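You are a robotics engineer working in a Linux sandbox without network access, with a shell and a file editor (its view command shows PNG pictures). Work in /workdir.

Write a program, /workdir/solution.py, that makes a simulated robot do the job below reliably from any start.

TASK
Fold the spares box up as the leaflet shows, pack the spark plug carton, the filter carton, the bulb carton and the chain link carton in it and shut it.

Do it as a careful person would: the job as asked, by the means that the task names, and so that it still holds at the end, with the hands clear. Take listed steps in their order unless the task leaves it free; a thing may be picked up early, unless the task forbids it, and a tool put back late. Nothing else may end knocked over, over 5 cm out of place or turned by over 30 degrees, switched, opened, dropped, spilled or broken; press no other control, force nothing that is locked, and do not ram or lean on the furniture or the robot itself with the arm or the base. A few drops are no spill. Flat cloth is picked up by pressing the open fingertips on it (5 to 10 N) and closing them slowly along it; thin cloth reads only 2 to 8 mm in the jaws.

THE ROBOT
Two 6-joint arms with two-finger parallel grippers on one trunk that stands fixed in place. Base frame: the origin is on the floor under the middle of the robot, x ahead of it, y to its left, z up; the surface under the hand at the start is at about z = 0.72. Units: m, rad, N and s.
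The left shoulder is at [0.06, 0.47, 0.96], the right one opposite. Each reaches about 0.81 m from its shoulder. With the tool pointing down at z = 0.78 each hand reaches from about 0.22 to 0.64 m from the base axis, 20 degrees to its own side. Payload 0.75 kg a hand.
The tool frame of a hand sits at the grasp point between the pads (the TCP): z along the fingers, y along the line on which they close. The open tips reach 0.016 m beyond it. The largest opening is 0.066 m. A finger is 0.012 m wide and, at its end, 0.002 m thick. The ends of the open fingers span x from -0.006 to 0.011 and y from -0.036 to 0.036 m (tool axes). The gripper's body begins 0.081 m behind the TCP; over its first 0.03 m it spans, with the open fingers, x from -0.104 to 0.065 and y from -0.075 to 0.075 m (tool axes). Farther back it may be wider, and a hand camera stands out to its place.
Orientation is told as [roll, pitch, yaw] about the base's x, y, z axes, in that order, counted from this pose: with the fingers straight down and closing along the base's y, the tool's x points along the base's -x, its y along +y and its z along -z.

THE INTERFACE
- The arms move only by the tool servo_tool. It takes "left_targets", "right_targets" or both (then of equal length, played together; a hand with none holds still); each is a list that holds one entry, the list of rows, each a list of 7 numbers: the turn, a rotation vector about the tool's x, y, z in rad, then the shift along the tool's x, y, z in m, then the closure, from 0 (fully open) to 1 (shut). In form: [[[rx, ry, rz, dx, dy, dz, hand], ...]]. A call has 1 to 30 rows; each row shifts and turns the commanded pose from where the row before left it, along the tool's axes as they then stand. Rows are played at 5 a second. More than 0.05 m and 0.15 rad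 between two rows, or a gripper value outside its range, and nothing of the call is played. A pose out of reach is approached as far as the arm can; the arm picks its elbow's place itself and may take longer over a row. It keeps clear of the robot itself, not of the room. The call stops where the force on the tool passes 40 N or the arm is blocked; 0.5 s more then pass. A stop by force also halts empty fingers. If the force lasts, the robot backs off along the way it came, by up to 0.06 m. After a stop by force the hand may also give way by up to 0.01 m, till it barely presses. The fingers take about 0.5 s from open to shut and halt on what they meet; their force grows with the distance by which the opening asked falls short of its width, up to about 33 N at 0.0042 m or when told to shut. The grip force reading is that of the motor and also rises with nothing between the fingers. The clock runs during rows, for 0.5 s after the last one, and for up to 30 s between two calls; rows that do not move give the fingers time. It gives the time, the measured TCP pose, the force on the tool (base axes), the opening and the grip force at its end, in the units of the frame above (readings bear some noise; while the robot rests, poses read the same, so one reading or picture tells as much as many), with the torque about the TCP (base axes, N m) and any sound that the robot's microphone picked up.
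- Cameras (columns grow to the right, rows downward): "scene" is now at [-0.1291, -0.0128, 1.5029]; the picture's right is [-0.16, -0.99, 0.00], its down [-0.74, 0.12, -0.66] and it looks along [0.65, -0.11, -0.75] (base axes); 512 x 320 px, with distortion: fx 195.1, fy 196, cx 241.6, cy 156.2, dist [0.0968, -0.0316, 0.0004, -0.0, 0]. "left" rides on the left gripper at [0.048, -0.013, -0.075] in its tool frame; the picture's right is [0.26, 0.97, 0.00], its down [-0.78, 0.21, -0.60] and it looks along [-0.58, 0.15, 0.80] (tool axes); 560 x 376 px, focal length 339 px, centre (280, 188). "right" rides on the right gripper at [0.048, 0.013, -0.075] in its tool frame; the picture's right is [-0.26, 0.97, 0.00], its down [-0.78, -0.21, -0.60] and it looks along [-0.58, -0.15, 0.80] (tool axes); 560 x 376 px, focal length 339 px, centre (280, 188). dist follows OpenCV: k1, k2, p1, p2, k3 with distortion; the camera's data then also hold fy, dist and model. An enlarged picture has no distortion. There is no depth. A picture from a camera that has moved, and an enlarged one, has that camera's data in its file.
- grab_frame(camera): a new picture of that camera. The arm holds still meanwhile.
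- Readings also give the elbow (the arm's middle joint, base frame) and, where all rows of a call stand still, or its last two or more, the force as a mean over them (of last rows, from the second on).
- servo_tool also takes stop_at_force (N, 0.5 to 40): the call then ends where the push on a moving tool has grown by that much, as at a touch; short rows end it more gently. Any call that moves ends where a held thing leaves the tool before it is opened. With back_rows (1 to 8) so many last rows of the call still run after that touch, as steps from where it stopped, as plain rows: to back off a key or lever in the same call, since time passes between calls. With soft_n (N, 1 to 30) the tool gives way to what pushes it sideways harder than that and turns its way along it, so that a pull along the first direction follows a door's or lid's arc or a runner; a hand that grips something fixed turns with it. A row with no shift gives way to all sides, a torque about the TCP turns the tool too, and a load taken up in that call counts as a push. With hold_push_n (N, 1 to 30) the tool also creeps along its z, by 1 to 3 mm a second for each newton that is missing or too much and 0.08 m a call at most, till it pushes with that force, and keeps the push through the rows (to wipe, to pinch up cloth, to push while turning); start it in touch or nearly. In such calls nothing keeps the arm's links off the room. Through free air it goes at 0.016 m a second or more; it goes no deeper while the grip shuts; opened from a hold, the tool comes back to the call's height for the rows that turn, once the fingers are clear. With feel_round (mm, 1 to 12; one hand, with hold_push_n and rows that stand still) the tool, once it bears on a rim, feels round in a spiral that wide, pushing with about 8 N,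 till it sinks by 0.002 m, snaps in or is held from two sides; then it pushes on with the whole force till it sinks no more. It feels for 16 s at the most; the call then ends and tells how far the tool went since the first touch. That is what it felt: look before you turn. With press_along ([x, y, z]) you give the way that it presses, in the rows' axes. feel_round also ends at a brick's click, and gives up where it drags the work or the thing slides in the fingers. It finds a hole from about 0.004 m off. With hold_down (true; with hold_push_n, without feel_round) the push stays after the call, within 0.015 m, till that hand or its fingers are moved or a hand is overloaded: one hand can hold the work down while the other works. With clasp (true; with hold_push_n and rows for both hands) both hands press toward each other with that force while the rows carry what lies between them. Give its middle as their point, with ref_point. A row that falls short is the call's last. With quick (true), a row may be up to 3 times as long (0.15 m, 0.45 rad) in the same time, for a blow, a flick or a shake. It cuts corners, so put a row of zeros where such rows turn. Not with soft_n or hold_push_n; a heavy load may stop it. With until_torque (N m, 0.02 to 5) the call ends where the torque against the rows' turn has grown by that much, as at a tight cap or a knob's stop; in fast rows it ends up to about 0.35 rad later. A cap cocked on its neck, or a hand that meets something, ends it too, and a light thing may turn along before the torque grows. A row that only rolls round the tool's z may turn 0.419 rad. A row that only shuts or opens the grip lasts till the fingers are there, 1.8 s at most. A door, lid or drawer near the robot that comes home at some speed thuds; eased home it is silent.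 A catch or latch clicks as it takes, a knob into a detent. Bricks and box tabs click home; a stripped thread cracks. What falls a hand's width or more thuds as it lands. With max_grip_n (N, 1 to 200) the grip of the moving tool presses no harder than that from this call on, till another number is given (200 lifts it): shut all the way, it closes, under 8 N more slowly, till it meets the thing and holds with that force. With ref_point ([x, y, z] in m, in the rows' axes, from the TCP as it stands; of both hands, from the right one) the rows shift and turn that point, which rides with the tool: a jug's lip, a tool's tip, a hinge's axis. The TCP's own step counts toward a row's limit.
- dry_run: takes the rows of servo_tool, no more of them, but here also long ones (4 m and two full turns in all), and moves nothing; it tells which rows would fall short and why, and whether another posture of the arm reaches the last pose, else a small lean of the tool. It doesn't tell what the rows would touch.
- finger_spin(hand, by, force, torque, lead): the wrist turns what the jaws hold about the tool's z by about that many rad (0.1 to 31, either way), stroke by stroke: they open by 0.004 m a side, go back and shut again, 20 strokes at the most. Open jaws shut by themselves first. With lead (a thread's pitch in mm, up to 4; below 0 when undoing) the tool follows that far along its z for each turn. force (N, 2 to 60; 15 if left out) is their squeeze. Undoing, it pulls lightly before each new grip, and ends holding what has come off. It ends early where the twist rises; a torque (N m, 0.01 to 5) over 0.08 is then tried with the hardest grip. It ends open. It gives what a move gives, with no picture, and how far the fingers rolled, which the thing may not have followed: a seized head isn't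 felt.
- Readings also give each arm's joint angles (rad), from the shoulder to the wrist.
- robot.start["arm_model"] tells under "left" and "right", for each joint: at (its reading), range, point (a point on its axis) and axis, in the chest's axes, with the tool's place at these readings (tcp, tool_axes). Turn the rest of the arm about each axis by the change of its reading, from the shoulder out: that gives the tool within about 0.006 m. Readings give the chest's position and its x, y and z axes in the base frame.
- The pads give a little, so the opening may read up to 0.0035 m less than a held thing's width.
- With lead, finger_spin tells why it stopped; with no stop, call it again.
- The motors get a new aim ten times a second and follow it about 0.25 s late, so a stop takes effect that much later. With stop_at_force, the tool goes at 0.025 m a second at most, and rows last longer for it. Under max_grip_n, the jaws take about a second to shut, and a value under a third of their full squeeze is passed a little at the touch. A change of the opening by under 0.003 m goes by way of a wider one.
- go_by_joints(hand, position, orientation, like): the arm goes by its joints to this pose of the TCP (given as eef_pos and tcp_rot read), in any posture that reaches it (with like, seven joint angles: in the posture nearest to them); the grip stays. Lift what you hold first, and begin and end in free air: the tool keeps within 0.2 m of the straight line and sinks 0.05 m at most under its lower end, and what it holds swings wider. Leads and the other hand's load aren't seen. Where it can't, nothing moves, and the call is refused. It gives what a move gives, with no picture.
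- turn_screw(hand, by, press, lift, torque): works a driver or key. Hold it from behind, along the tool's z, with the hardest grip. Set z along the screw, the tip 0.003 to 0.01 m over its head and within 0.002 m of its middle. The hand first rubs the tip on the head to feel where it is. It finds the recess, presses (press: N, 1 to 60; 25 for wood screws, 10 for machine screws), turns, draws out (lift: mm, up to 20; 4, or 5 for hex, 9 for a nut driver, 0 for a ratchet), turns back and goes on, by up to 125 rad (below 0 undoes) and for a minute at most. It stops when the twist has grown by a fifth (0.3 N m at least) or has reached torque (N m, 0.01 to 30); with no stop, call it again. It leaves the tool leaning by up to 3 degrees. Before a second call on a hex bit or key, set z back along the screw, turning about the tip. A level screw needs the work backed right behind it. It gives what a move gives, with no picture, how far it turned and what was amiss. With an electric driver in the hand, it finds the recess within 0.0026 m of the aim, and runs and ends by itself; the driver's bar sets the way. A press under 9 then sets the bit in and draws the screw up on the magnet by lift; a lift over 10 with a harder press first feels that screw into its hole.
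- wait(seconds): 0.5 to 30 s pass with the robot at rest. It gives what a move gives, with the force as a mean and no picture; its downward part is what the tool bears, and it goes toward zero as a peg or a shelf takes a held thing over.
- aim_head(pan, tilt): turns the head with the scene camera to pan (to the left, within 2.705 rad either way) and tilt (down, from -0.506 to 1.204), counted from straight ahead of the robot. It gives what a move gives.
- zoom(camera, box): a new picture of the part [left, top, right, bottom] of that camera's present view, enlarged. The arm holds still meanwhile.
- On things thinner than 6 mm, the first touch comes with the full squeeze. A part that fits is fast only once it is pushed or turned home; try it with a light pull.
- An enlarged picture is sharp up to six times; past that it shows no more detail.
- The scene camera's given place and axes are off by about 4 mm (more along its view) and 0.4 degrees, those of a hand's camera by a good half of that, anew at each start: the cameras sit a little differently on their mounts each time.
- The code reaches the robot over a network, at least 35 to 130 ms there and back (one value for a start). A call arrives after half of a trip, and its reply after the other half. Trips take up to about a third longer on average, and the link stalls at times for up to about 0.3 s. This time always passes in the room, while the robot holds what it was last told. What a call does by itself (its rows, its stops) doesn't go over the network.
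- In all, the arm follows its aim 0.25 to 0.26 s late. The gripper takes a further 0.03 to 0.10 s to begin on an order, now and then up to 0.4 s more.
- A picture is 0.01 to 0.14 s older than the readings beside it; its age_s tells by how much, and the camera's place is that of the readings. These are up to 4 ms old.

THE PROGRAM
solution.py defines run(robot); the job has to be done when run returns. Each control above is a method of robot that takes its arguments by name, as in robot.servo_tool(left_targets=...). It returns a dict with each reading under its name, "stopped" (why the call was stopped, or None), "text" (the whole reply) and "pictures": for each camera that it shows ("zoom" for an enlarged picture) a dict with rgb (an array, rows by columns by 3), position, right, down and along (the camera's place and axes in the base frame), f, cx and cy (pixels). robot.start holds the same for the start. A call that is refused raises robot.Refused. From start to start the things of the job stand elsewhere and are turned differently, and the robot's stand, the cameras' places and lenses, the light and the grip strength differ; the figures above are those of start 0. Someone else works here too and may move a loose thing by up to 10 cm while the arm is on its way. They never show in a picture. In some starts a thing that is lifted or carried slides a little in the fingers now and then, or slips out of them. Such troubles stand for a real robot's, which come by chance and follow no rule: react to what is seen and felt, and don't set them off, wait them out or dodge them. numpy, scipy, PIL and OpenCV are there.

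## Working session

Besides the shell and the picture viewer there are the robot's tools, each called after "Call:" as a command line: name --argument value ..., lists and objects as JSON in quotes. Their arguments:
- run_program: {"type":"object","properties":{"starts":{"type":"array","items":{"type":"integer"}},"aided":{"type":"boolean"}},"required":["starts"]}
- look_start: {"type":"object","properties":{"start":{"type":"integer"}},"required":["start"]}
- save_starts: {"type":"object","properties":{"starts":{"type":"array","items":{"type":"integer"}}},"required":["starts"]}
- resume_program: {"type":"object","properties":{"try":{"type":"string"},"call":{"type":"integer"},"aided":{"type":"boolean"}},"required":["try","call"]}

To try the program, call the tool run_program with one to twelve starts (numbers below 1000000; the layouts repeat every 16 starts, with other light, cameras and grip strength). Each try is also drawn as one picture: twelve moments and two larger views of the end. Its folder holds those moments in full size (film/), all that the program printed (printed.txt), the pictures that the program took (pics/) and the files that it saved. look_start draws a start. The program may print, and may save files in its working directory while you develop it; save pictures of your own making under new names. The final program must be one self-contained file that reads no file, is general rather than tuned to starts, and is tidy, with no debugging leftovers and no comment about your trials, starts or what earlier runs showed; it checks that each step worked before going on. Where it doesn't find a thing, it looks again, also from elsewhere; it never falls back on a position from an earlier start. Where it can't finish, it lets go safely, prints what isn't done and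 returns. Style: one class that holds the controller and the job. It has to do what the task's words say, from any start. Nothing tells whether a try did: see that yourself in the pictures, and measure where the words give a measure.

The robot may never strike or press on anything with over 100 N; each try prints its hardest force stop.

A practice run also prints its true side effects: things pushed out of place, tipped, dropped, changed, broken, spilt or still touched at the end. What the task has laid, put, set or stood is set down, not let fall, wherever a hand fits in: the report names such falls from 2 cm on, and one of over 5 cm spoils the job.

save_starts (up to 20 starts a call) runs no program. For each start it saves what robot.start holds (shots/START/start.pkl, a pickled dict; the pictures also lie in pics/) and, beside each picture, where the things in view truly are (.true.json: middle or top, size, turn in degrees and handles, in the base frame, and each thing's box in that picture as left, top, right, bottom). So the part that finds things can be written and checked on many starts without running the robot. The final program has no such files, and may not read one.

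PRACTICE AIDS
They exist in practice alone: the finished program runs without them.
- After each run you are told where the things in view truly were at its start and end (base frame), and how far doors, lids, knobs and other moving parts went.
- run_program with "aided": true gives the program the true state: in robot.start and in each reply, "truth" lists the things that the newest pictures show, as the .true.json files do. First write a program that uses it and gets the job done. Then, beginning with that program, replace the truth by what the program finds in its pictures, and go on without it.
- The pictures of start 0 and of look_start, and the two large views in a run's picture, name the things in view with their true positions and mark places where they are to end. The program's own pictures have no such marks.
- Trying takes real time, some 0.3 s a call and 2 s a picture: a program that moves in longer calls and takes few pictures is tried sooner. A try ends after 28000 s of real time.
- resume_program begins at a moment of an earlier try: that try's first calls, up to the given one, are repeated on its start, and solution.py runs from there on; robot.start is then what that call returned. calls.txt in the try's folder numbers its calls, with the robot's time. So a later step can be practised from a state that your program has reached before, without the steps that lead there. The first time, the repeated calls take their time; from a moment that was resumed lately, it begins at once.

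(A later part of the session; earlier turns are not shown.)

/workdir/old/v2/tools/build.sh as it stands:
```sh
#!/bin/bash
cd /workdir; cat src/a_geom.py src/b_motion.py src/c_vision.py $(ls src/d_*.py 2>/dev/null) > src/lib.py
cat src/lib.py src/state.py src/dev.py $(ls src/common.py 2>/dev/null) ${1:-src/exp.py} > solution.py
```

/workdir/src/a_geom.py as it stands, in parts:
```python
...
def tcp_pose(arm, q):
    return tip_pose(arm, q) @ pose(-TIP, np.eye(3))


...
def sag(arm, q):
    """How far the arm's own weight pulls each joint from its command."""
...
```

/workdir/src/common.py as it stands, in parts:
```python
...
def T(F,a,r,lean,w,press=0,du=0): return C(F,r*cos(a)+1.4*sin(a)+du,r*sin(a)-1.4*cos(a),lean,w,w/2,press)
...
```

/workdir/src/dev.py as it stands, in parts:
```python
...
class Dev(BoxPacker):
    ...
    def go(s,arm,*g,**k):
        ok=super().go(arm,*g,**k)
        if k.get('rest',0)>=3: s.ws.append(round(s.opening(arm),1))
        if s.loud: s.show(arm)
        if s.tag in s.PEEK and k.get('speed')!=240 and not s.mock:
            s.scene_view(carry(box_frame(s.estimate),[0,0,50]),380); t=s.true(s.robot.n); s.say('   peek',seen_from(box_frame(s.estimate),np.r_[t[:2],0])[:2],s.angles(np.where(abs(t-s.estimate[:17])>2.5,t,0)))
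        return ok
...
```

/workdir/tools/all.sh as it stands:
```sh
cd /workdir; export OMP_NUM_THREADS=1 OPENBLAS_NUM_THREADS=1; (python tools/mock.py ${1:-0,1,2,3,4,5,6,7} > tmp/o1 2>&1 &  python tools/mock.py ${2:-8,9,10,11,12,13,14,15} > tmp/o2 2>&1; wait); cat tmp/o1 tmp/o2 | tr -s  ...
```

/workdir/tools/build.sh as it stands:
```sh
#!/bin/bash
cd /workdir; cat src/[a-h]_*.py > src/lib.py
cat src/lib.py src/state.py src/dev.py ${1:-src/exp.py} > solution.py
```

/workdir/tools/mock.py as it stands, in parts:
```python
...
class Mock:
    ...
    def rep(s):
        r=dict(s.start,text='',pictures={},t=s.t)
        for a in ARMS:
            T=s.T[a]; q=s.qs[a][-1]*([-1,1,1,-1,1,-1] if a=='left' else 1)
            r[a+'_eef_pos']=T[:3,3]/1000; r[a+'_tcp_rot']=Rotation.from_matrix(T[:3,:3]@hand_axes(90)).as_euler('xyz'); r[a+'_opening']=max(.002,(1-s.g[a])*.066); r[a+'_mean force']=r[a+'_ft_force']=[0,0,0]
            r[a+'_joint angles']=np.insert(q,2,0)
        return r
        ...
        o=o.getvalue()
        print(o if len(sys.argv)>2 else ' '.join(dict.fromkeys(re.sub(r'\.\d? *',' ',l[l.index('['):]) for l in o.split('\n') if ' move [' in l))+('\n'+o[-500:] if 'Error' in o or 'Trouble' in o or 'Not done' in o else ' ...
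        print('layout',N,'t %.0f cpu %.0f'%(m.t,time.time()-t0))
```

```bash
cd /workdir && time sh tools/all.sh
```

```text
(344 -248 158) (416 -248 122) (344 -266 5) (542 -176 122) (326 -86 185)	321 t884 l err (-1.8 1.5 25.6) rot (2.7 0.8 0.5) F (0. 0. 0.) w 5.0 g 0
322 t886 r err (-7.2 -2.9 14.9) rot (-1.2 1.6 -0.5) F (0. 0. 0.) w 5.0 g 0	322 t886 FAILED shut the lid (5.0, 5.0, 5.0, 5.0, 5.0, 5.0, 5.0, 5.0, 5.0, 5.0, 5.0, 5.0, 5.0, 5.0, 5.0, 5.0, 5.0, 5.0, 5.0, 5.0, 5.0)
323 t891 r err (-2. -3.4 7.5) rot (-0.8 1. 0.5) F (0. 0. 0.) w 5.0 g 0	325 t891 shut the lid (326. -86. 185.)
325 t891 Trouble dev stop	
layout 0 t 891 cpu 71	(416 -284 108) (434 -284 225) (542 -284 108) (380 -212 189) (344 -68 180)
311 t829 l err (-1.9 1.3 25.2) rot (2.5 1.2 0.5) F (0. 0. 0.) w 5.0 g 0	312 t831 r err (-6.8 -3.6 15.9) rot (-1.5 1.5 -0.5) F (0. 0. 0.) w 5.0 g 0
312 t831 FAILED shut the lid (5.0, 5.0, 5.0, 5.0, 5.0, 5.0, 5.0, 5.0, 5.0, 5.0, 5.0, 5.0, 5.0, 5.0, 5.0, 5.0, 5.0, 5.0, 5.0, 5.0, 5.0)	313 t836 r err (-1.4 -3.5 8.2) rot (-1. 0.9 0.5) F (0. 0. 0.) w 5.0 g 0
315 t836 shut the lid (344. -68. 180.)	315 t836 Trouble dev stop
	layout 1 t 836 cpu 58
(416 -302 114) (398 -248 24) (542 -302 114) (362 -68 186)	306 t840 l err (-1.8 1.3 25.6) rot (2.6 1. 0.5) F (0. 0. 0.) w 5.0 g 0
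307 t843 r err (-7.3 -2.6 17.) rot (-1.3 1.8 -0.5) F (0. 0. 0.) w 5.0 g 0	307 t843 FAILED shut the lid (5.0, 5.0, 5.0, 5.0, 5.0, 5.0, 5.0, 5.0, 5.0, 5.0, 5.0, 5.0, 5.0, 5.0, 5.0, 5.0, 5.0, 5.0, 5.0, 5.0)
308 t847 r err (-1.6 -3.3 8.6) rot (-0.9 1.1 0.5) F (0. 0. 0.) w 5.0 g 0	310 t847 shut the lid (362. -68. 186.)
310 t847 Trouble dev stop	
layout 2 t 847 cpu 62	(362 -230 115) (398 -284 106) (416 -248 223) (524 -284 106) (308 -86 187)
311 t838 l err (-1.8 1.8 25.1) rot (2.7 0.6 0.5) F (0. 0. 0.) w 5.0 g 0	312 t840 r err (-7.2 -2.8 14.4) rot (-1.2 1.6 -0.5) F (0. 0. 0.) w 5.0 g 0
312 t840 FAILED shut the lid (5.0, 5.0, 5.0, 5.0, 5.0, 5.0, 5.0, 5.0, 5.0, 5.0, 5.0, 5.0, 5.0, 5.0, 5.0, 5.0, 5.0, 5.0, 5.0, 5.0, 5.0)	313 t845 r err (-2.2 -3.5 7.2) rot (-0.8 1. 0.5) F (0. 0. 0.) w 5.0 g 0
315 t845 shut the lid (308. -86. 187.)	315 t845 Trouble dev stop
	layout 3 t 845 cpu 51
(434 -176 132) (362 -266 6) (542 -176 123) (362 -50 186)	313 t884 l err (-1.9 1.6 24.7) rot (2.5 1. 0.5) F (0. 0. 0.) w 5.0 g 0
314 t886 r err (-7.3 -2.8 17.7) rot (-1.4 1.7 -0.5) F (0. 0. 0.) w 5.0 g 0	314 t886 FAILED shut the lid (5.0, 5.0, 5.0, 5.0, 5.0, 5.0, 5.0, 5.0, 5.0, 5.0, 5.0, 5.0, 5.0, 5.0, 5.0, 5.0, 5.0, 5.0, 5.0, 5.0)
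315 t891 r err (-1.4 -3.3 9.) rot (-0.9 1.1 0.5) F (0. 0. 0.) w 5.0 g 0	317 t891 shut the lid (362. -50. 186.)
317 t891 Trouble dev stop	
layout 4 t 891 cpu 72	(434 -302 113) (362 -338 5) (542 -266 122) (344 -86 221) (380 -104 176)
r (-0.5 5.3 15.) rot (1.5 0.7 0.1) F (0. 0. 0.) w 5.0 g 0	327 t914 l err (-1.6 0.5 20.2) rot (1.9 1.1 0.4) F (0. 0. 0.) w 5.0 g 0
328 t917 r err (-7. -3.3 15.7) rot (-1.4 1.5 -0.5) F (0. 0. 0.) w 5.0 g 0	328 t917 FAILED shut the lid (5.0, 5.0, 5.0, 5.0, 5.0, 5.0, 5.0, 5.0, 5.0, 5.0, 5.0, 5.0, 5.0, 5.0, 5.0, 5.0, 5.0, 5.0, 5.0, 5.0, 5.0)
329 t922 r err (-1.4 -3.4 8.5) rot (-0.9 1. 0.5) F (0. 0. 0.) w 5.0 g 0	331 t922 shut the lid (380. -104. 176.)
331 t922 Trouble dev stop	
layout 5 t 922 cpu 62	(524 -302 127) (470 -302 127) (434 -302 226) (506 -248 100) (308 -104 217) (308 -104 181)
.1 6. 13.4) rot (1.6 0.4 0.2) F (0. 0. 0.) w 5.0 g 0	326 t889 l err (-1.7 1.2 26.1) rot (2.6 0.9 0.5) F (0. 0. 0.) w 5.0 g 0
327 t891 r err (-6.8 -3.4 13.4) rot (-1.3 1.4 -0.5) F (0. 0. 0.) w 5.0 g 0	327 t891 FAILED shut the lid (5.0, 5.0, 5.0, 5.0, 5.0, 5.0, 5.0, 5.0, 5.0, 5.0, 5.0, 5.0, 5.0, 5.0, 5.0, 5.0, 5.0, 5.0, 5.0, 5.0, 5.0, 5.0)
328 t896 r err (-4.4 -2. 13.1) rot (-1.2 1.9 0.1) F (0. 0. 0.) w 5.0 g 0	330 t896 shut the lid (308. -104. 181.)
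330 t896 Trouble dev stop	
layout 6 t 896 cpu 53	(326 -248 166) (416 -302 112) (398 -248 22) (524 -284 112) (344 -68 184)
314 t852 l err (-1.9 1.5 25.1) rot (2.6 1. 0.5) F (0. 0. 0.) w 5.0 g 0	315 t854 r err (-7.1 -3.1 16.1) rot (-1.3 1.6 -0.5) F (0. 0. 0.) w 5.0 g 0
315 t854 FAILED shut the lid (5.0, 5.0, 5.0, 5.0, 5.0, 5.0, 5.0, 5.0, 5.0, 5.0, 5.0, 5.0, 5.0, 5.0, 5.0, 5.0, 5.0, 5.0, 5.0, 5.0, 5.0)	316 t859 r err (-1.6 -3.4 8.2) rot (-0.9 1. 0.5) F (0. 0. 0.) w 5.0 g 0
318 t859 shut the lid (344. -68. 184.)	318 t859 Trouble dev stop
	layout 7 t 859 cpu 59
(416 -302 111) (398 -248 21) (524 -302 111) (344 -68 183)	311 t873 l err (-1.9 1.4 25.1) rot (2.5 1. 0.5) F (0. 0. 0.) w 5.0 g 0
312 t876 r err (-7.1 -3.2 16.1) rot (-1.4 1.6 -0.5) F (0. 0. 0.) w 5.0 g 0	312 t876 FAILED shut the lid (5.0, 5.0, 5.0, 5.0, 5.0, 5.0, 5.0, 5.0, 5.0, 5.0, 5.0, 5.0, 5.0, 5.0, 5.0, 5.0, 5.0, 5.0, 5.0, 5.0)
313 t881 r err (-1.6 -3.5 8.2) rot (-0.9 1. 0.5) F (0. 0. 0.) w 5.0 g 0	315 t881 shut the lid (344. -68. 183.)
315 t881 Trouble dev stop	
layout 8 t 881 cpu 67	(416 -248 121) (362 -320 -14) (524 -212 112) (326 -104 184)
312 t852 l err (-1.7 1.1 26.5) rot (2.7 0.9 0.5) F (0. 0. 0.) w 5.0 g 0	313 t855 r err (-7.2 -2.7 14.1) rot (-1.2 1.6 -0.5) F (0. 0. 0.) w 5.0 g 0
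313 t855 FAILED shut the lid (5.0, 5.0, 5.0, 5.0, 5.0, 5.0, 5.0, 5.0, 5.0, 5.0, 5.0, 5.0, 5.0, 5.0, 5.0, 5.0, 5.0, 5.0, 5.0, 5.0)	314 t860 r err (-2.2 -3.4 7.2) rot (-0.8 1. 0.5) F (0. 0. 0.) w 5.0 g 0
316 t860 shut the lid (326. -104. 184.)	316 t860 Trouble dev stop
	layout 9 t 860 cpu 59
(416 -230 117) (326 -230 9) (524 -230 108) (344 -68 180)	306 t826 l err (-1.9 1.3 25.2) rot (2.5 1.2 0.5) F (0. 0. 0.) w 5.0 g 0
307 t828 r err (-6.8 -3.6 15.9) rot (-1.5 1.5 -0.5) F (0. 0. 0.) w 5.0 g 0	307 t828 FAILED shut the lid (5.0, 5.0, 5.0, 5.0, 5.0, 5.0, 5.0, 5.0, 5.0, 5.0, 5.0, 5.0, 5.0, 5.0, 5.0, 5.0, 5.0, 5.0, 5.0, 5.0)
308 t833 r err (-1.4 -3.5 8.2) rot (-1. 0.9 0.5) F (0. 0. 0.) w 5.0 g 0	310 t833 shut the lid (344. -68. 180.)
310 t833 Trouble dev stop	
layout 10 t 833 cpu 60	(434 -176 139) (362 -266 4) (524 -212 112) (344 -68 184)
310 t871 l err (-1.9 1.5 25.1) rot (2.6 1. 0.5) F (0. 0. 0.) w 5.0 g 0	311 t873 r err (-7.1 -3.1 16.1) rot (-1.3 1.6 -0.5) F (0. 0. 0.) w 5.0 g 0
311 t873 FAILED shut the lid (5.0, 5.0, 5.0, 5.0, 5.0, 5.0, 5.0, 5.0, 5.0, 5.0, 5.0, 5.0, 5.0, 5.0, 5.0, 5.0, 5.0, 5.0, 5.0, 5.0)	312 t878 r err (-1.6 -3.4 8.2) rot (-0.9 1. 0.5) F (0. 0. 0.) w 5.0 g 0
314 t878 shut the lid (344. -68. 184.)	314 t878 Trouble dev stop
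	layout 11 t 878 cpu 67
(362 -302 122) (398 -356 104) (380 -302 23) (560 -356 104) (290 -104 194) (344 -104 176)	.6 5.7 14.2) rot (1.5 0.6 0.2) F (0. 0. 0.) w 5.0 g 0
330 t879 l err (-2. 1.2 13.9) rot (1.5 0.6 0.4) F (0. 0. 0.) w 5.0 g 0	331 t881 r err (-6.7 -3.7 14.4) rot (-1.4 1.4 -0.5) F (0. 0. 0.) w 5.0 g 0
331 t881 FAILED shut the lid (5.0, 5.0, 5.0, 5.0, 5.0, 5.0, 5.0, 5.0, 5.0, 5.0, 5.0, 5.0, 5.0, 5.0, 5.0, 5.0, 5.0, 5.0, 5.0, 5.0, 5.0, 5.0)	332 t887 r err (-1.6 -3.6 7.6) rot (-0.9 0.9 0.5) F (0. 0. 0.) w 5.0 g 0
334 t887 shut the lid (344. -104. 176.)	334 t887 Trouble dev stop
	layout 12 t 887 cpu 68
(416 -230 115) (344 -302 -20) (542 -212 115) (326 -104 187)	309 t841 l err (-1.7 1.3 26.5) rot (2.7 0.7 0.5) F (0. 0. 0.) w 5.0 g 0
310 t844 r err (-7.4 -2.3 14.3) rot (-1.1 1.7 -0.5) F (0. 0. 0.) w 5.0 g 0	310 t844 FAILED shut the lid (5.0, 5.0, 5.0, 5.0, 5.0, 5.0, 5.0, 5.0, 5.0, 5.0, 5.0, 5.0, 5.0, 5.0, 5.0, 5.0, 5.0, 5.0, 5.0, 5.0)
311 t848 r err (-2.3 -3.3 7.2) rot (-0.8 1. 0.5) F (0. 0. 0.) w 5.0 g 0	313 t848 shut the lid (326. -104. 187.)
313 t848 Trouble dev stop	
layout 13 t 848 cpu 57	(344 -230 157) (416 -230 121) (362 -266 4) (524 -212 112) (344 -68 184)
323 t887 l err (-1.9 1.5 25.1) rot (2.6 1. 0.5) F (0. 0. 0.) w 5.0 g 0	324 t889 r err (-7.1 -3.1 16.1) rot (-1.3 1.6 -0.5) F (0. 0. 0.) w 5.0 g 0
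324 t889 FAILED shut the lid (5.0, 5.0, 5.0, 5.0, 5.0, 5.0, 5.0, 5.0, 5.0, 5.0, 5.0, 5.0, 5.0, 5.0, 5.0, 5.0, 5.0, 5.0, 5.0, 5.0, 5.0)	325 t894 r err (-1.6 -3.4 8.2) rot (-0.9 1. 0.5) F (0. 0. 0.) w 5.0 g 0
327 t894 shut the lid (344. -68. 184.)	327 t894 Trouble dev stop
	layout 14 t 894 cpu 61
(380 -212 144) (434 -212 135) (362 -266 0) (542 -194 117) (344 -68 180)	315 t853 l err (-1.9 1.3 25.2) rot (2.5 1.2 0.5) F (0. 0. 0.) w 5.0 g 0
316 t855 r err (-6.8 -3.6 15.9) rot (-1.5 1.5 -0.5) F (0. 0. 0.) w 5.0 g 0	316 t855 FAILED shut the lid (5.0, 5.0, 5.0, 5.0, 5.0, 5.0, 5.0, 5.0, 5.0, 5.0, 5.0, 5.0, 5.0, 5.0, 5.0, 5.0, 5.0, 5.0, 5.0, 5.0, 5.0)
317 t860 r err (-1.4 -3.5 8.2) rot (-1. 0.9 0.5) F (0. 0. 0.) w 5.0 g 0	319 t860 shut the lid (344. -68. 180.)
319 t860 Trouble dev stop	
layout 15 t 860 cpu 65	
real	8m25.447s
user	14m59.389s
sys	1m11.524s
```

```bash
cd /workdir && python - <<'E'
import sys; sys.path.insert(0,'tools'); from ed import *
sub('tools/mock.py',("T=s.T[a]; q=s.qs[a][-1]*([-1,1,1,-1,1,-1] if a=='left' else 1)","q=s.qs[a][-1]; q=q+sag(a,q+sag(a,q)); T=tcp_pose(a,q); q=q*([-1,1,1,-1,1,-1] if a=='left' else 1)"),("o[-500:]","o[-250:]"))
sub('src/dev.py',("if s.loud: s.show","if s.loud and not s.mock: s.show"))
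E
tools/build.sh; python tools/mock.py 19
```

```text
[ 362 -230 115 ] [ 398 -284 106 ] [ 416 -248 223 ] [ 524 -284 106 ] [308 -86 187 ]
layout 19 t 761 cpu 55
```

Call:
run_program --starts '[16,19,22,25,28,29]' --aided true

```text
start 16: the program ran to its end; ended at 1094 s after 356 calls; force stops 0; side effects: none; picture: runs/059_start16/film.png
truly, at the start (base frame, m): spares box middle [0.462, -0.184, 0.721], turned 158.0 degrees; spark plug carton middle [0.457, 0.036, 0.731], turned -154.0 degrees; spares box inside top [0.461, -0.186, 0.723], turned 158.0 degrees; filter carton middle [0.521, 0.143, 0.731], turned 33.0 degrees; bulb carton middle [0.68, 0.291, 0.73], turned -55.0 degrees; chain link carton middle [0.606, 0.201, 0.729], turned 35.0 degrees; spares box right side middle [0.359, -0.143, 0.721], turned to 0.0 degrees (shut 90.0, open 0.0); spares box right front ear middle [0.396, -0.053, 0.721], turned to -0.0 degrees (shut 90.0, open 0.0); spares box right back ear middle [0.324, -0.232, 0.721], turned to 0.0 degrees (shut 90.0, open 0.0); spares box front wall middle [0.498, -0.095, 0.721], turned to -0.0 degrees (shut 90.0, open 0.0); spares box wall top middle [0.508, -0.07, 0.721], turned to -0.0 degrees (shut 90.0, open 0.0); spares box inner wall middle [0.518, -0.045, 0.721], turned to -0.0 degrees (shut 90.0, open 0.0); spares box back wall middle [0.426, -0.273, 0.721], turned to -0.0 degrees (shut 90.0, open 0.0); spares box right lid wing middle [0.299, -0.323, 0.721], turned to 0.0 degrees (shut 90.0, open 0.0); spares box left side middle [0.565, -0.225, 0.721], turned to 0.0 degrees (shut 90.0, open 0.0); spares box left front ear middle [0.601, -0.135, 0.721], turned to -0.0 degrees (shut 90.0,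 open 0.0)
truly, at the end (base frame, m): spares box middle [0.33, -0.075, 0.721], turned -179.0 degrees; bulb carton middle [0.322, -0.11, 0.733], turned -90.0 degrees; spares box lid middle [0.33, -0.083, 0.769], turned to 92.7 degrees (shut 90.0, open 0.0); spares box back wall middle [0.332, -0.148, 0.746], turned to 87.4 degrees (shut 90.0, open 0.0); spares box left lid wing middle [0.411, -0.078, 0.751], turned to 93.7 degrees (shut 90.0, open 0.0); spares box left side middle [0.417, -0.074, 0.746], turned to 89.2 degrees (shut 90.0, open 0.0); spares box wall top middle [0.329, -0.007, 0.77], turned to 79.2 degrees (shut 90.0, open 0.0); spares box right lid wing middle [0.251, -0.081, 0.751], turned to 97.9 degrees (shut 90.0, open 0.0); spares box right side middle [0.244, -0.077, 0.746], turned to 89.8 degrees (shut 90.0, open 0.0); spares box lid flap middle [0.329, -0.015, 0.75], turned to 87.0 degrees (shut 90.0, open 0.0); spares box left front ear middle [0.386, -0.006, 0.746], turned to 89.6 degrees (shut 90.0, open 0.0); spares box inner wall middle [0.329, -0.011, 0.747], turned to 99.8 degrees (shut 90.0, open 0.0); spares box front wall middle [0.329, -0.004, 0.746], turned to 89.5 degrees (shut 90.0, open 0.0); spares box right front ear middle [0.271, -0.008, 0.746], turned to 89.6 degrees (shut 90.0, open 0.0)
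truly, parts that move: spares box right side turns from 90 (shut) to 0 (open) degrees: 0 at the start, 0 to 136.2 on the way, 89.8 at the end; spares box right front ear turns from 90 (shut) to 0 (open) degrees: -0 at the start, -1.1 to 147.6 on the way, 89.6 at the end; spares box right back ear turns from 90 (shut) to 0 (open) degrees: 0 at the start, -6.1 to 146.9 on the way, 89.4 at the end; spares box front wall turns from 90 (shut) to 0 (open) degrees: -0 at the start, -0 to 96.1 on the way, 89.5 at the end; spares box wall top turns from 90 (shut) to 0 (open) degrees: -0 at the start, -0 to 91.3 on the way, 79.2 at the end; spares box inner wall turns from 90 (shut) to 0 (open) degrees: -0 at the start, -0 to 110.3 on the way, 99.8 at the end; spares box back wall turns from 90 (shut) to 0 (open) degrees: -0 at the start, -1.3 to 90.5 on the way, 87.4 at the end; spares box right lid wing turns from 90 (shut) to 0 (open) degrees: 0 at the start, 0 to 163 on the way, 97.9 at the end
34 t70 cal [ 464.5 -182.3  158.4] [2.5 1.7 0.4] [0.11, 0.26, 0.18, 0.32, 0.29, 0.18, 0.27, 0.18, 0.21, 0.17, 0.18, 0.11]
250 t813 folded, clicks 2
356 t1094 DONE fro90 rim79 inn100 bac87 lid93 tuc87 s+90 fe+89 be+89 w+98 s-89 fe-89 be-89 w-94

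start 19: the program ran to its end; ended at 1720 s after 487 calls; force stops 1, the hardest at 40 N; side effects: none; picture: runs/059_start19/film.png
truly, at the start (base frame, m): spares box middle [0.29, -0.215, 0.721], turned 115.0 degrees; spark plug carton middle [0.428, 0.02, 0.731], turned 77.0 degrees; spares box inside top [0.288, -0.215, 0.723], turned 115.0 degrees; filter carton middle [0.569, 0.17, 0.731], turned 24.0 degrees; bulb carton middle [0.472, 0.201, 0.73], turned -152.0 degrees; chain link carton middle [0.348, 0.043, 0.729], turned -70.0 degrees; spares box wall top middle [0.401, -0.162, 0.721], turned to -0.0 degrees (shut 90.0, open 0.0); spares box front wall middle [0.376, -0.174, 0.721], turned to -0.0 degrees (shut 90.0, open 0.0); spares box inner wall middle [0.426, -0.151, 0.721], turned to 0.0 degrees (shut 90.0, open 0.0); spares box right front ear middle [0.331, -0.073, 0.721], turned to -0.0 degrees (shut 90.0, open 0.0); spares box left front ear middle [0.425, -0.273, 0.721], turned to -0.0 degrees (shut 90.0, open 0.0); spares box right side middle [0.243, -0.114, 0.721], turned to 0.0 degrees (shut 90.0, open 0.0); spares box left side middle [0.337, -0.315, 0.721], turned to 0.0 degrees (shut 90.0, open 0.0); spares box back wall middle [0.203, -0.255, 0.721], turned to -0.0 degrees (shut 90.0, open 0.0); spares box left back ear middle [0.251, -0.355, 0.721], turned to 0.0 degrees (shut 90.0, open 0.0); box leaflet middle [0.676, 0.053, 0.853], turned -135.0 degrees
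truly, at the end (base frame, m): spares box middle [0.436, -0.305, 0.722], turned -128.0 degrees; spark plug carton middle [0.43, 0.025, 0.731], turned 76.0 degrees; spares box inside top [0.438, -0.306, 0.723], turned -128.0 degrees; filter carton middle [0.569, 0.17, 0.731], turned 24.0 degrees; bulb carton middle [0.472, 0.201, 0.73], turned -152.0 degrees; chain link carton middle [0.348, 0.043, 0.729], turned -70.0 degrees; spares box right side middle [0.381, -0.376, 0.745], turned to 81.6 degrees (shut 90.0, open 0.0); spares box right back ear middle [0.453, -0.399, 0.749], turned to 84.0 degrees (shut 90.0, open 0.0); spares box right front ear middle [0.342, -0.31, 0.749], turned to 82.7 degrees (shut 90.0, open 0.0); spares box left back ear middle [0.537, -0.29, 0.755], turned to 86.1 degrees (shut 90.0, open 0.0); spares box left front ear middle [0.422, -0.204, 0.756], turned to 80.5 degrees (shut 90.0, open 0.0); spares box back wall middle [0.512, -0.364, 0.722], turned to -0.0 degrees (shut 90.0, open 0.0); spares box front wall middle [0.36, -0.246, 0.722], turned to 0.9 degrees (shut 90.0, open 0.0); spares box left side middle [0.496, -0.228, 0.743], turned to 62.7 degrees (shut 90.0, open 0.0); spares box wall top middle [0.339, -0.23, 0.722], turned to 1.0 degrees (shut 90.0, open 0.0); spares box right lid wing middle [0.524, -0.5, 0.722], turned to 0.7 degrees (shut 90.0, open 0.0)
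truly, parts that move: spares box wall top turns from 90 (shut) to 0 (open) degrees: -0 at the start, -0 to 1.1 on the way, 1 at the end; spares box front wall turns from 90 (shut) to 0 (open) degrees: -0 at the start, -0 to 2.3 on the way, 0.9 at the end; spares box inner wall turns from 90 (shut) to 0 (open) degrees: 0 at the start, 0 to 0.8 on the way, 0.8 at the end; spares box right front ear turns from 90 (shut) to 0 (open) degrees: -0 at the start, -1.2 to 142.8 on the way, 82.7 at the end; spares box left front ear turns from 90 (shut) to 0 (open) degrees: -0 at the start, -1.5 to 140 on the way, 80.5 at the end; spares box right side turns from 90 (shut) to 0 (open) degrees: 0 at the start, -0.7 to 136.8 on the way, 81.6 at the end; spares box left side turns from 90 (shut) to 0 (open) degrees: 0 at the start, -0.1 to 124.3 on the way, 62.7 at the end; spares box back wall turns from 90 (shut) to 0 (open) degrees: -0 at the start, -1.7 to 0.4 on the way, -0 at the end
36 t82 cal [ 287.7 -213.4  115.6] [-2.3  1.6  0.6] [0.08, 0.35, 0.35, 0.35, 0.23, 0.26, 0.4, 0.29, 0.32, 0.19, 0.25, 0.08]
74 t176 FAILED fold up a side [3.9]
487 t1720 Trouble could not raise the front wall

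start 22: the program ran to its end; ended at 556 s after 179 calls; force stops 0; side effects: kit box left dust is still touched; picture: runs/059_start22/film.png
truly, at the start (base frame, m): spares box middle [0.266, -0.197, 0.721], turned 127.0 degrees; spark plug carton middle [0.312, 0.063, 0.731], turned -61.0 degrees; spares box inside top [0.264, -0.198, 0.723], turned 127.0 degrees; filter carton middle [0.419, 0.125, 0.731], turned 42.0 degrees; bulb carton middle [0.505, 0.263, 0.73], turned -142.0 degrees; chain link carton middle [0.424, 0.223, 0.729], turned -63.0 degrees; spares box wall top middle [0.364, -0.124, 0.721], turned to -0.0 degrees (shut 90.0, open 0.0); spares box front wall middle [0.342, -0.14, 0.721], turned to -0.0 degrees (shut 90.0, open 0.0); spares box inner wall middle [0.386, -0.108, 0.721], turned to 0.0 degrees (shut 90.0, open 0.0); spares box left front ear middle [0.41, -0.228, 0.721], turned to -0.0 degrees (shut 90.0, open 0.0); spares box left side middle [0.332, -0.286, 0.721], turned to 0.0 degrees (shut 90.0, open 0.0); spares box right front ear middle [0.278, -0.05, 0.721], turned to -0.0 degrees (shut 90.0, open 0.0); box leaflet middle [0.613, 0.09, 0.853], turned -138.0 degrees; spares box right side middle [0.199, -0.109, 0.721], turned to 0.0 degrees (shut 90.0, open 0.0); spares box back wall middle [0.189, -0.255, 0.721], turned to -0.0 degrees (shut 90.0, open 0.0); spares box left back ear middle [0.255, -0.343, 0.721], turned to 0.0 degrees (shut 90.0, open 0.0)
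truly, at the end (base frame, m): spares box middle [0.381, -0.273, 0.753], turned 36.0 degrees; spark plug carton middle [0.312, 0.063, 0.731], turned -61.0 degrees; spares box inside top [0.381, -0.272, 0.755], turned 36.0 degrees; filter carton middle [0.419, 0.125, 0.731], turned 42.0 degrees; bulb carton middle [0.505, 0.263, 0.73], turned -142.0 degrees; chain link carton middle [0.424, 0.223, 0.729], turned -63.0 degrees; spares box right back ear middle [0.398, -0.176, 0.758], turned to 86.0 degrees (shut 90.0, open 0.0); spares box left back ear middle [0.296, -0.244, 0.807], turned to 77.0 degrees (shut 90.0, open 0.0); spares box right side middle [0.457, -0.219, 0.743], turned to 80.5 degrees (shut 90.0, open 0.0); spares box back wall middle [0.328, -0.195, 0.76], turned to 13.0 degrees (shut 90.0, open 0.0); spares box lid middle [0.284, -0.119, 0.781], turned to 1.4 degrees (shut 90.0, open 0.0); spares box right front ear middle [0.476, -0.29, 0.757], turned to 88.7 degrees (shut 90.0, open 0.0); spares box right lid wing middle [0.358, -0.062, 0.747], turned to 0.4 degrees (shut 90.0, open 0.0); spares box left side middle [0.317, -0.32, 0.808], turned to 73.1 degrees (shut 90.0, open 0.0); spares box left front ear middle [0.382, -0.361, 0.805], turned to 83.5 degrees (shut 90.0, open 0.0); spares box left lid wing middle [0.206, -0.171, 0.818], turned to 1.8 degrees (shut 90.0, open 0.0)
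truly, parts that move: spares box wall top turns from 90 (shut) to 0 (open) degrees: -0 at the start, -0 to 4.2 on the way, 1 at the end; spares box front wall turns from 90 (shut) to 0 (open) degrees: -0 at the start, -0 to 72.4 on the way, 38.4 at the end; spares box inner wall turns from 90 (shut) to 0 (open) degrees: 0 at the start, 0 to 1.2 on the way, 1.1 at the end; spares box left front ear turns from 90 (shut) to 0 (open) degrees: -0 at the start, -1.2 to 143.8 on the way, 83.5 at the end; spares box left side turns from 90 (shut) to 0 (open) degrees: 0 at the start, -0.8 to 135.6 on the way, 73.1 at the end; spares box right front ear turns from 90 (shut) to 0 (open) degrees: -0 at the start, -1.2 to 151.4 on the way, 88.7 at the end; spares box right side turns from 90 (shut) to 0 (open) degrees: 0 at the start, 0 to 135.6 on the way, 80.5 at the end; spares box back wall turns from 90 (shut) to 0 (open) degrees: -0 at the start, -19.6 to 39.2 on the way, 13 at the end
36 t85 cal [ 262.4 -196.6  126.5] [-3.6  0.4 -0.5] [0.07, 0.21, 0.19, 0.24, 0.23, 0.24, 0.32, 0.29, 0.17, 0.22, 0.31, 0.07]
81 t190 FAILED raise a side [36.8]
90 t209 FAILED raise a side [36.8]
169 t492 raise the front wall [2.1] [ 376. -273.   36.] moved [13. -7.  1.] fro38 bac13 be-77 | q329 [10.  5. -1.] bac-13 s-14 fe-14 be-12
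172 t508 raise the front wall [] [ 377. -273.   36.] moved [1. 0. 0.] lid20 tuc7 w-22 | q282 [8. 4. 1.] fro10 inn-7 bac-13 s-15 fe-16 be--77
175 t530 raise the front wall [] [ 377. -273.   36.] moved [0. 0. 0.] tuc1 w-68 | q327 [11.  2.  2.] fro8 bac-15 be+-14 s-14 fe-22 be-7
179 t556 raise the front wall [] [ 377. -273.   36.] moved [0. 0. 0.] fro52 lid1 w-2 | q222 [12.  2.  2.] bac-12 lid11 fe-22 be--74 w-62
179 t556 Trouble the box is not to be seen well

start 25: the program ran to its end; ended at 1114 s after 379 calls; force stops 0; side effects: none; picture: runs/059_start25/film.png
truly, at the start (base frame, m): spares box middle [0.398, -0.249, 0.721], turned 130.0 degrees; spark plug carton middle [0.655, 0.255, 0.731], turned 82.0 degrees; spares box inside top [0.397, -0.25, 0.723], turned 130.0 degrees; filter carton middle [0.399, 0.018, 0.731], turned 152.0 degrees; bulb carton middle [0.585, 0.215, 0.73], turned 141.0 degrees; chain link carton middle [0.505, 0.034, 0.729], turned -133.0 degrees; spares box right side middle [0.327, -0.164, 0.721], turned to 0.0 degrees (shut 90.0, open 0.0); spares box back wall middle [0.325, -0.31, 0.721], turned to -0.0 degrees (shut 90.0, open 0.0); spares box right back ear middle [0.254, -0.226, 0.721], turned to 0.0 degrees (shut 90.0, open 0.0); spares box front wall middle [0.471, -0.187, 0.721], turned to -0.0 degrees (shut 90.0, open 0.0); spares box right front ear middle [0.401, -0.101, 0.721], turned to -0.0 degrees (shut 90.0, open 0.0); spares box wall top middle [0.492, -0.169, 0.721], turned to -0.0 degrees (shut 90.0, open 0.0); spares box left side middle [0.47, -0.333, 0.721], turned to 0.0 degrees (shut 90.0, open 0.0); spares box inner wall middle [0.513, -0.151, 0.721], turned to 0.0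 degrees (shut 90.0, open 0.0); spares box lid middle [0.256, -0.369, 0.721], turned to -0.0 degrees (shut 90.0, open 0.0); spares box left back ear middle [0.397, -0.394, 0.721], turned to 0.0 degrees (shut 90.0, open 0.0)
truly, at the end (base frame, m): spares box middle [0.335, -0.099, 0.721], turned -177.0 degrees; spark plug carton middle [0.287, -0.112, 0.734], turned 92.0 degrees; spares box back wall middle [0.338, -0.172, 0.746], turned to 87.6 degrees (shut 90.0, open 0.0); spares box lid middle [0.335, -0.106, 0.768], turned to 93.6 degrees (shut 90.0, open 0.0); spares box left lid wing middle [0.416, -0.1, 0.75], turned to 90.9 degrees (shut 90.0, open 0.0); spares box left side middle [0.421, -0.095, 0.746], turned to 89.4 degrees (shut 90.0, open 0.0); spares box wall top middle [0.331, -0.031, 0.77], turned to 78.2 degrees (shut 90.0, open 0.0); spares box right lid wing middle [0.254, -0.108, 0.75], turned to 94.5 degrees (shut 90.0, open 0.0); spares box right side middle [0.248, -0.103, 0.746], turned to 89.4 degrees (shut 90.0, open 0.0); spares box lid flap middle [0.332, -0.039, 0.747], turned to 86.2 degrees (shut 90.0, open 0.0); spares box inner wall middle [0.331, -0.035, 0.747], turned to 100.7 degrees (shut 90.0, open 0.0); spares box front wall middle [0.331, -0.028, 0.746], turned to 89.5 degrees (shut 90.0, open 0.0); spares box right front ear middle [0.274, -0.034, 0.746], turned to 89.6 degrees (shut 90.0, open 0.0)
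truly, parts that move: spares box right side turns from 90 (shut) to 0 (open) degrees: 0 at the start, 0 to 136.1 on the way, 89.4 at the end; spares box back wall turns from 90 (shut) to 0 (open) degrees: -0 at the start, -1.2 to 90.5 on the way, 87.6 at the end; spares box right back ear turns from 90 (shut) to 0 (open) degrees: 0 at the start, -3.4 to 146.9 on the way, 89.9 at the end; spares box front wall turns from 90 (shut) to 0 (open) degrees: -0 at the start, -0.1 to 92.6 on the way, 89.5 at the end; spares box right front ear turns from 90 (shut) to 0 (open) degrees: -0 at the start, -1.1 to 149.3 on the way, 89.6 at the end; spares box wall top turns from 90 (shut) to 0 (open) degrees: -0 at the start, -0 to 83.8 on the way, 78.2 at the end; spares box left side turns from 90 (shut) to 0 (open) degrees: 0 at the start, -0.2 to 136.3 on the way, 89.4 at the end; spares box inner wall turns from 90 (shut) to 0 (open) degrees: 0 at the start, 0 to 110.2 on the way, 100.7 at the end
32 t68 cal [ 395.5 -245.4  130.6] [-2.5  3.6  0.6] [0.1, 1.26, 0.37, 0.24, 0.26, 0.21, 0.25, 0.34, 0.38, 0.45, 0.69, 0.09]
69 t157 FAILED raise a side [36.1]
78 t175 FAILED raise a side [36.9]
255 t803 folded, clicks 2
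379 t1113 DONE fro90 rim78 inn100 bac88 lid94 tuc86 s+89 fe+89 be+90 w+94 s-89 fe-89 be-89 w-91

start 28: the program ran to its end; ended at 1336 s after 429 calls; force stops 0; side effects: none; picture: runs/059_start28/film.png
truly, at the start (base frame, m): spares box middle [0.289, -0.202, 0.721], turned 122.0 degrees; spark plug carton middle [0.615, 0.136, 0.731], turned 79.0 degrees; spares box inside top [0.287, -0.203, 0.723], turned 122.0 degrees; filter carton middle [0.384, 0.013, 0.731], turned -62.0 degrees; bulb carton middle [0.453, 0.095, 0.73], turned 11.0 degrees; chain link carton middle [0.545, 0.085, 0.729], turned 80.0 degrees; spares box front wall middle [0.37, -0.151, 0.721], turned to -0.0 degrees (shut 90.0, open 0.0); spares box wall top middle [0.393, -0.137, 0.721], turned to -0.0 degrees (shut 90.0, open 0.0); spares box inner wall middle [0.416, -0.123, 0.721], turned to -0.0 degrees (shut 90.0, open 0.0); spares box left front ear middle [0.43, -0.244, 0.721], turned to -0.0 degrees (shut 90.0, open 0.0); spares box left side middle [0.348, -0.296, 0.721], turned to 0.0 degrees (shut 90.0, open 0.0); spares box right front ear middle [0.313, -0.057, 0.721], turned to -0.0 degrees (shut 90.0, open 0.0); spares box right side middle [0.23, -0.108, 0.721], turned to 0.0 degrees (shut 90.0, open 0.0); spares box back wall middle [0.208, -0.253, 0.721], turned to -0.0 degrees (shut 90.0, open 0.0); spares box left back ear middle [0.267, -0.346, 0.721], turned to 0.0 degrees (shut 90.0, open 0.0); box leaflet middle [0.676, -0.018, 0.853], turned -135.0 degrees
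truly, at the end (base frame, m): spares box middle [0.348, -0.077, 0.721], turned -179.0 degrees; spark plug carton middle [0.299, -0.085, 0.734], turned 88.0 degrees; spares box back wall middle [0.35, -0.15, 0.746], turned to 88.4 degrees (shut 90.0, open 0.0); spares box lid middle [0.348, -0.084, 0.768], turned to 92.7 degrees (shut 90.0, open 0.0); spares box left lid wing middle [0.429, -0.079, 0.75], turned to 93.9 degrees (shut 90.0, open 0.0); spares box left side middle [0.435, -0.075, 0.746], turned to 89.3 degrees (shut 90.0, open 0.0); spares box wall top middle [0.346, -0.009, 0.77], turned to 78.0 degrees (shut 90.0, open 0.0); spares box right lid wing middle [0.266, -0.083, 0.75], turned to 89.1 degrees (shut 90.0, open 0.0); spares box right side middle [0.261, -0.079, 0.746], turned to 89.4 degrees (shut 90.0, open 0.0); spares box lid flap middle [0.347, -0.017, 0.747], turned to 87.2 degrees (shut 90.0, open 0.0); spares box inner wall middle [0.347, -0.013, 0.747], turned to 100.9 degrees (shut 90.0, open 0.0); spares box front wall middle [0.346, -0.006, 0.746], turned to 89.5 degrees (shut 90.0, open 0.0); spares box right front ear middle [0.289, -0.01, 0.746], turned to 89.6 degrees (shut 90.0, open 0.0); box leaflet middle [0.679, -0.016, 0.853], turned -135.0 degrees
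truly, parts that move: spares box front wall turns from 90 (shut) to 0 (open) degrees: -0 at the start, -0.3 to 92.6 on the way, 89.5 at the end; spares box wall top turns from 90 (shut) to 0 (open) degrees: -0 at the start, -0 to 87.5 on the way, 78 at the end; spares box inner wall turns from 90 (shut) to 0 (open) degrees: -0 at the start, -0 to 110.9 on the way, 100.9 at the end; spares box left front ear turns from 90 (shut) to 0 (open) degrees: -0 at the start, -1.4 to 140.1 on the way, 89.6 at the end; spares box left side turns from 90 (shut) to 0 (open) degrees: 0 at the start, 0 to 136.7 on the way, 89.3 at the end; spares box right front ear turns from 90 (shut) to 0 (open) degrees: -0 at the start, -1.3 to 149.1 on the way, 89.6 at the end; spares box right side turns from 90 (shut) to 0 (open) degrees: 0 at the start, -0.7 to 136.9 on the way, 89.4 at the end; spares box back wall turns from 90 (shut) to 0 (open) degrees: -0 at the start, -1.3 to 90.5 on the way, 88.4 at the end
36 t80 cal [ 286.  -204.   121.5] [-3.  -2.  -0.5] [0.07, 0.65, 0.84, 0.19, 0.22, 0.75, 0.29, 0.28, 16.75, 0.34, 0.26, 0.07]
291 t966 folded, clicks 2
429 t1336 DONE fro90 rim78 inn100 bac88 lid93 tuc87 s+89 fe+89 be+90 w+89 s-89 fe-90 be-90 w-94

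start 29: the program ran to its end; ended at 1326 s after 421 calls; force stops 0; side effects: none; picture: runs/059_start29/film.png
truly, at the start (base frame, m): spares box middle [0.377, -0.202, 0.721], turned 115.0 degrees; spark plug carton middle [0.456, 0.07, 0.731], turned -25.0 degrees; spares box inside top [0.376, -0.203, 0.723], turned 115.0 degrees; filter carton middle [0.499, 0.176, 0.731], turned 35.0 degrees; bulb carton middle [0.337, 0.036, 0.73], turned -119.0 degrees; chain link carton middle [0.592, 0.187, 0.729], turned 144.0 degrees; spares box right side middle [0.33, -0.102, 0.721], turned to 0.0 degrees (shut 90.0, open 0.0); spares box front wall middle [0.464, -0.162, 0.721], turned to -0.0 degrees (shut 90.0, open 0.0); spares box right front ear middle [0.419, -0.061, 0.721], turned to -0.0 degrees (shut 90.0, open 0.0); spares box wall top middle [0.489, -0.15, 0.721], turned to -0.0 degrees (shut 90.0, open 0.0); spares box back wall middle [0.291, -0.243, 0.721], turned to -0.0 degrees (shut 90.0, open 0.0); spares box inner wall middle [0.513, -0.139, 0.721], turned to -0.0 degrees (shut 90.0, open 0.0); spares box right back ear middle [0.244, -0.143, 0.721], turned to 0.0 degrees (shut 90.0, open 0.0); spares box left side middle [0.424, -0.303, 0.721], turned to 0.0 degrees (shut 90.0, open 0.0); spares box left front ear middle [0.512, -0.261, 0.721], turned to -0.0 degrees (shut 90.0, open 0.0); spares box left back ear middle [0.338, -0.343, 0.721], turned to 0.0 degrees (shut 90.0, open 0.0)
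truly, at the end (base frame, m): spares box middle [0.37, -0.05, 0.721], turned -176.0 degrees; filter carton middle [0.416, -0.049, 0.734], turned -87.0 degrees; spares box lid middle [0.37, -0.057, 0.77], turned to 92.3 degrees (shut 90.0, open 0.0); spares box back wall middle [0.375, -0.122, 0.746], turned to 87.4 degrees (shut 90.0, open 0.0); spares box left lid wing middle [0.45, -0.049, 0.752], turned to 97.6 degrees (shut 90.0, open 0.0); spares box left side middle [0.457, -0.044, 0.746], turned to 89.1 degrees (shut 90.0, open 0.0); spares box wall top middle [0.366, 0.019, 0.77], turned to 79.3 degrees (shut 90.0, open 0.0); spares box right lid wing middle [0.288, -0.059, 0.752], turned to 90.3 degrees (shut 90.0, open 0.0); spares box right side middle [0.283, -0.055, 0.746], turned to 89.1 degrees (shut 90.0, open 0.0); spares box lid flap middle [0.366, 0.011, 0.751], turned to 87.3 degrees (shut 90.0, open 0.0); spares box inner wall middle [0.366, 0.015, 0.747], turned to 99.7 degrees (shut 90.0, open 0.0); spares box front wall middle [0.365, 0.022, 0.746], turned to 89.5 degrees (shut 90.0, open 0.0); box leaflet middle [0.711, 0.088, 0.853], turned -135.0 degrees
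truly, parts that move: spares box right side turns from 90 (shut) to 0 (open) degrees: 0 at the start, -0.7 to 136.4 on the way, 89.1 at the end; spares box front wall turns from 90 (shut) to 0 (open) degrees: -0 at the start, -0.1 to 92.5 on the way, 89.5 at the end; spares box right front ear turns from 90 (shut) to 0 (open) degrees: -0 at the start, -1.1 to 144.7 on the way, 89.6 at the end; spares box wall top turns from 90 (shut) to 0 (open) degrees: -0 at the start, -0 to 95.6 on the way, 79.3 at the end; spares box back wall turns from 90 (shut) to 0 (open) degrees: -0 at the start, -1.1 to 90.5 on the way, 87.4 at the end; spares box inner wall turns from 90 (shut) to 0 (open) degrees: -0 at the start, -0 to 109.9 on the way, 99.7 at the end; spares box right back ear turns from 90 (shut) to 0 (open) degrees: 0 at the start, -3.8 to 135.4 on the way, 89.5 at the end; spares box left side turns from 90 (shut) to 0 (open) degrees: 0 at the start, 0 to 135.9 on the way, 89.1 at the end
35 t83 cal [ 373.3 -199.6  115. ] [-3.7  2.4 -0. ] [0.1, 0.29, 0.3, 0.38, 0.26, 0.23, 0.39, 0.21, 0.23, 0.35, 0.22, 0.1]
301 t1012 folded, clicks 2
421 t1326 DONE fro90 rim79 inn100 bac87 lid92 tuc87 s+89 fe+89 be+90 w+90 s-89 fe-89 be-89 w-98
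```

```bash
cd /workdir
mkdir -p old/r059; cp src/*.py old/r059; cat > tools/lg.sh <<'E'
#!/bin/bash
# lg.sh RUN_startN FROM TO : log lines by call number
awk -v a=${2:-0} -v b=${3:-9999} '$1>=a && $1<=b' /workdir/runs/$1*/log.txt | sed -E 's/ t[0-9]+ / /; s/\. / /g; s/\.\]/]/g; s/\[ +/[/g; s/ +/ /g; s/ moved \[-?[01] -?[01] -?[01]\]//; s/fold (up|in) (a|an|the) //; s/-0( |\])/0\1/g' | cut -c1-${4:-150}
E
chmod +x tools/lg.sh; tools/lg.sh 059_start19 40 200; echo; tools/lg.sh 059_start22 40 170
```

```text
47 move [65.5] [350 -234 112] moved [-12 14 -4] | q597 [1 1 0] 
57 raise a side [41.4] [351 -232 113] s-23 | q704 [1 1 0] 
62 STOP stopped in row 11 (right hand): the held thing left the tool; the commanded pose is now the measured one
68 side [3.9] [339 -191 111] moved [-13 40 -2] | q691 [1 1 0] 
73 STOP stopped in row 14 (right hand): the force on the tool passed its limit at 40 N (the readings are from after the stop); the commanded pose is n
74 FAILED side [3.9]
79 side [3.9] [338 -175 111] moved [-2 15 0] s-62 | q634 [0 0 0] 
89 move [1.8] [377 -263 102] moved [-3 3 0] | q628 [1 2 0] 
99 raise a side [41.4] [373 -264 101] moved [-5 -3 -1] s+22 | q712 [2 0 0] 
109 side [2.8] [378 -256 100] moved [3 8 -1] s+82 | q594 [1 0 0] 
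120 ear [] [376 -250 100] moved [-3 6 0] s+74 fe+84 | q545 [0 2 0] 
129 ear [] [393 -247 89] moved [17 1 -11] s-56 be-85 | q650 [1 1 0] 
138 side [1.8] [395 -242 91] moved [1 4 2] s-63 | q654 [1 1 -1] 
147 move [1.8] [378 -264 126] moved [-2 2 0] | q655 [1 1 0] 
158 ear [] [369 -280 136] moved [-10 -17 10] s-60 fe-82 | q705 [2 1 0] 
167 ear [] [367 -273 138] moved [-4 6 2] s+81 be+85 | q713 [2 0 0] 
177 move [1.8] [428 -283 228] moved [-6 1 0] | q648 [1 1 0] 
187 raise the front wall [1.8] [428 -288 230] moved [-1 -6 2] | q613 [1 1 -1] 
197 raise the front wall [2.1] [428 -296 232] moved [-1 -9 3] | q620 [1 1 0] 

47 move [66.0] [494 -297 129] moved [-30 23 2] | q615 [0 0 0] 
57 raise a side [41.4] [486 -293 131] moved [-8 4 2] s-22 | q659 [0 0 0] 
66 move [66.0] [465 -309 130] moved [13 11 -1] | q709 [0 0 0] 
75 side [2.5] [470 -307 131] moved [5 2 1] s-81 | q686 [0 0 0] 
81 FAILED raise a side [36.8]
84 raise a side [36.8] [474 -312 131] moved [4 -5 0] | q727 [0 0 0] 
90 FAILED raise a side [36.8]
93 raise a side [36.8] [480 -319 132] moved [6 -7 1] | q717 [0 0 0] 
103 raise a side [40.9] [479 -320 132] s+23 | q680 [1 0 0] 
112 side [3.7] [485 -321 131] moved [5 -1 -1] s+80 | q648 [0 0 0] 
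121 ear [] [484 -317 131] moved [-1 4 0] s+77 fe+90 | q712 [0 0 0] 
130 ear [] [486 -321 130] moved [2 -4 -1] s-74 be-82 | q719 [1 1 0] 
139 ear [] [492 -324 131] moved [5 -4 1] fe-85 | q612 [0 1 0] 
148 ear [] [488 -319 133] moved [-4 4 2] s+80 be+86 | q671 [1 0 1] 
158 move [1.8] [362 -268 35] moved [0 -2 0] | q717 [1 2 0] 
169 raise the front wall [2.1] [376 -273 36] moved [13 -7 1] fro38 bac13 be-77 | q329 [10 5 -1] bac-13 s-14 fe-14 be-12
```

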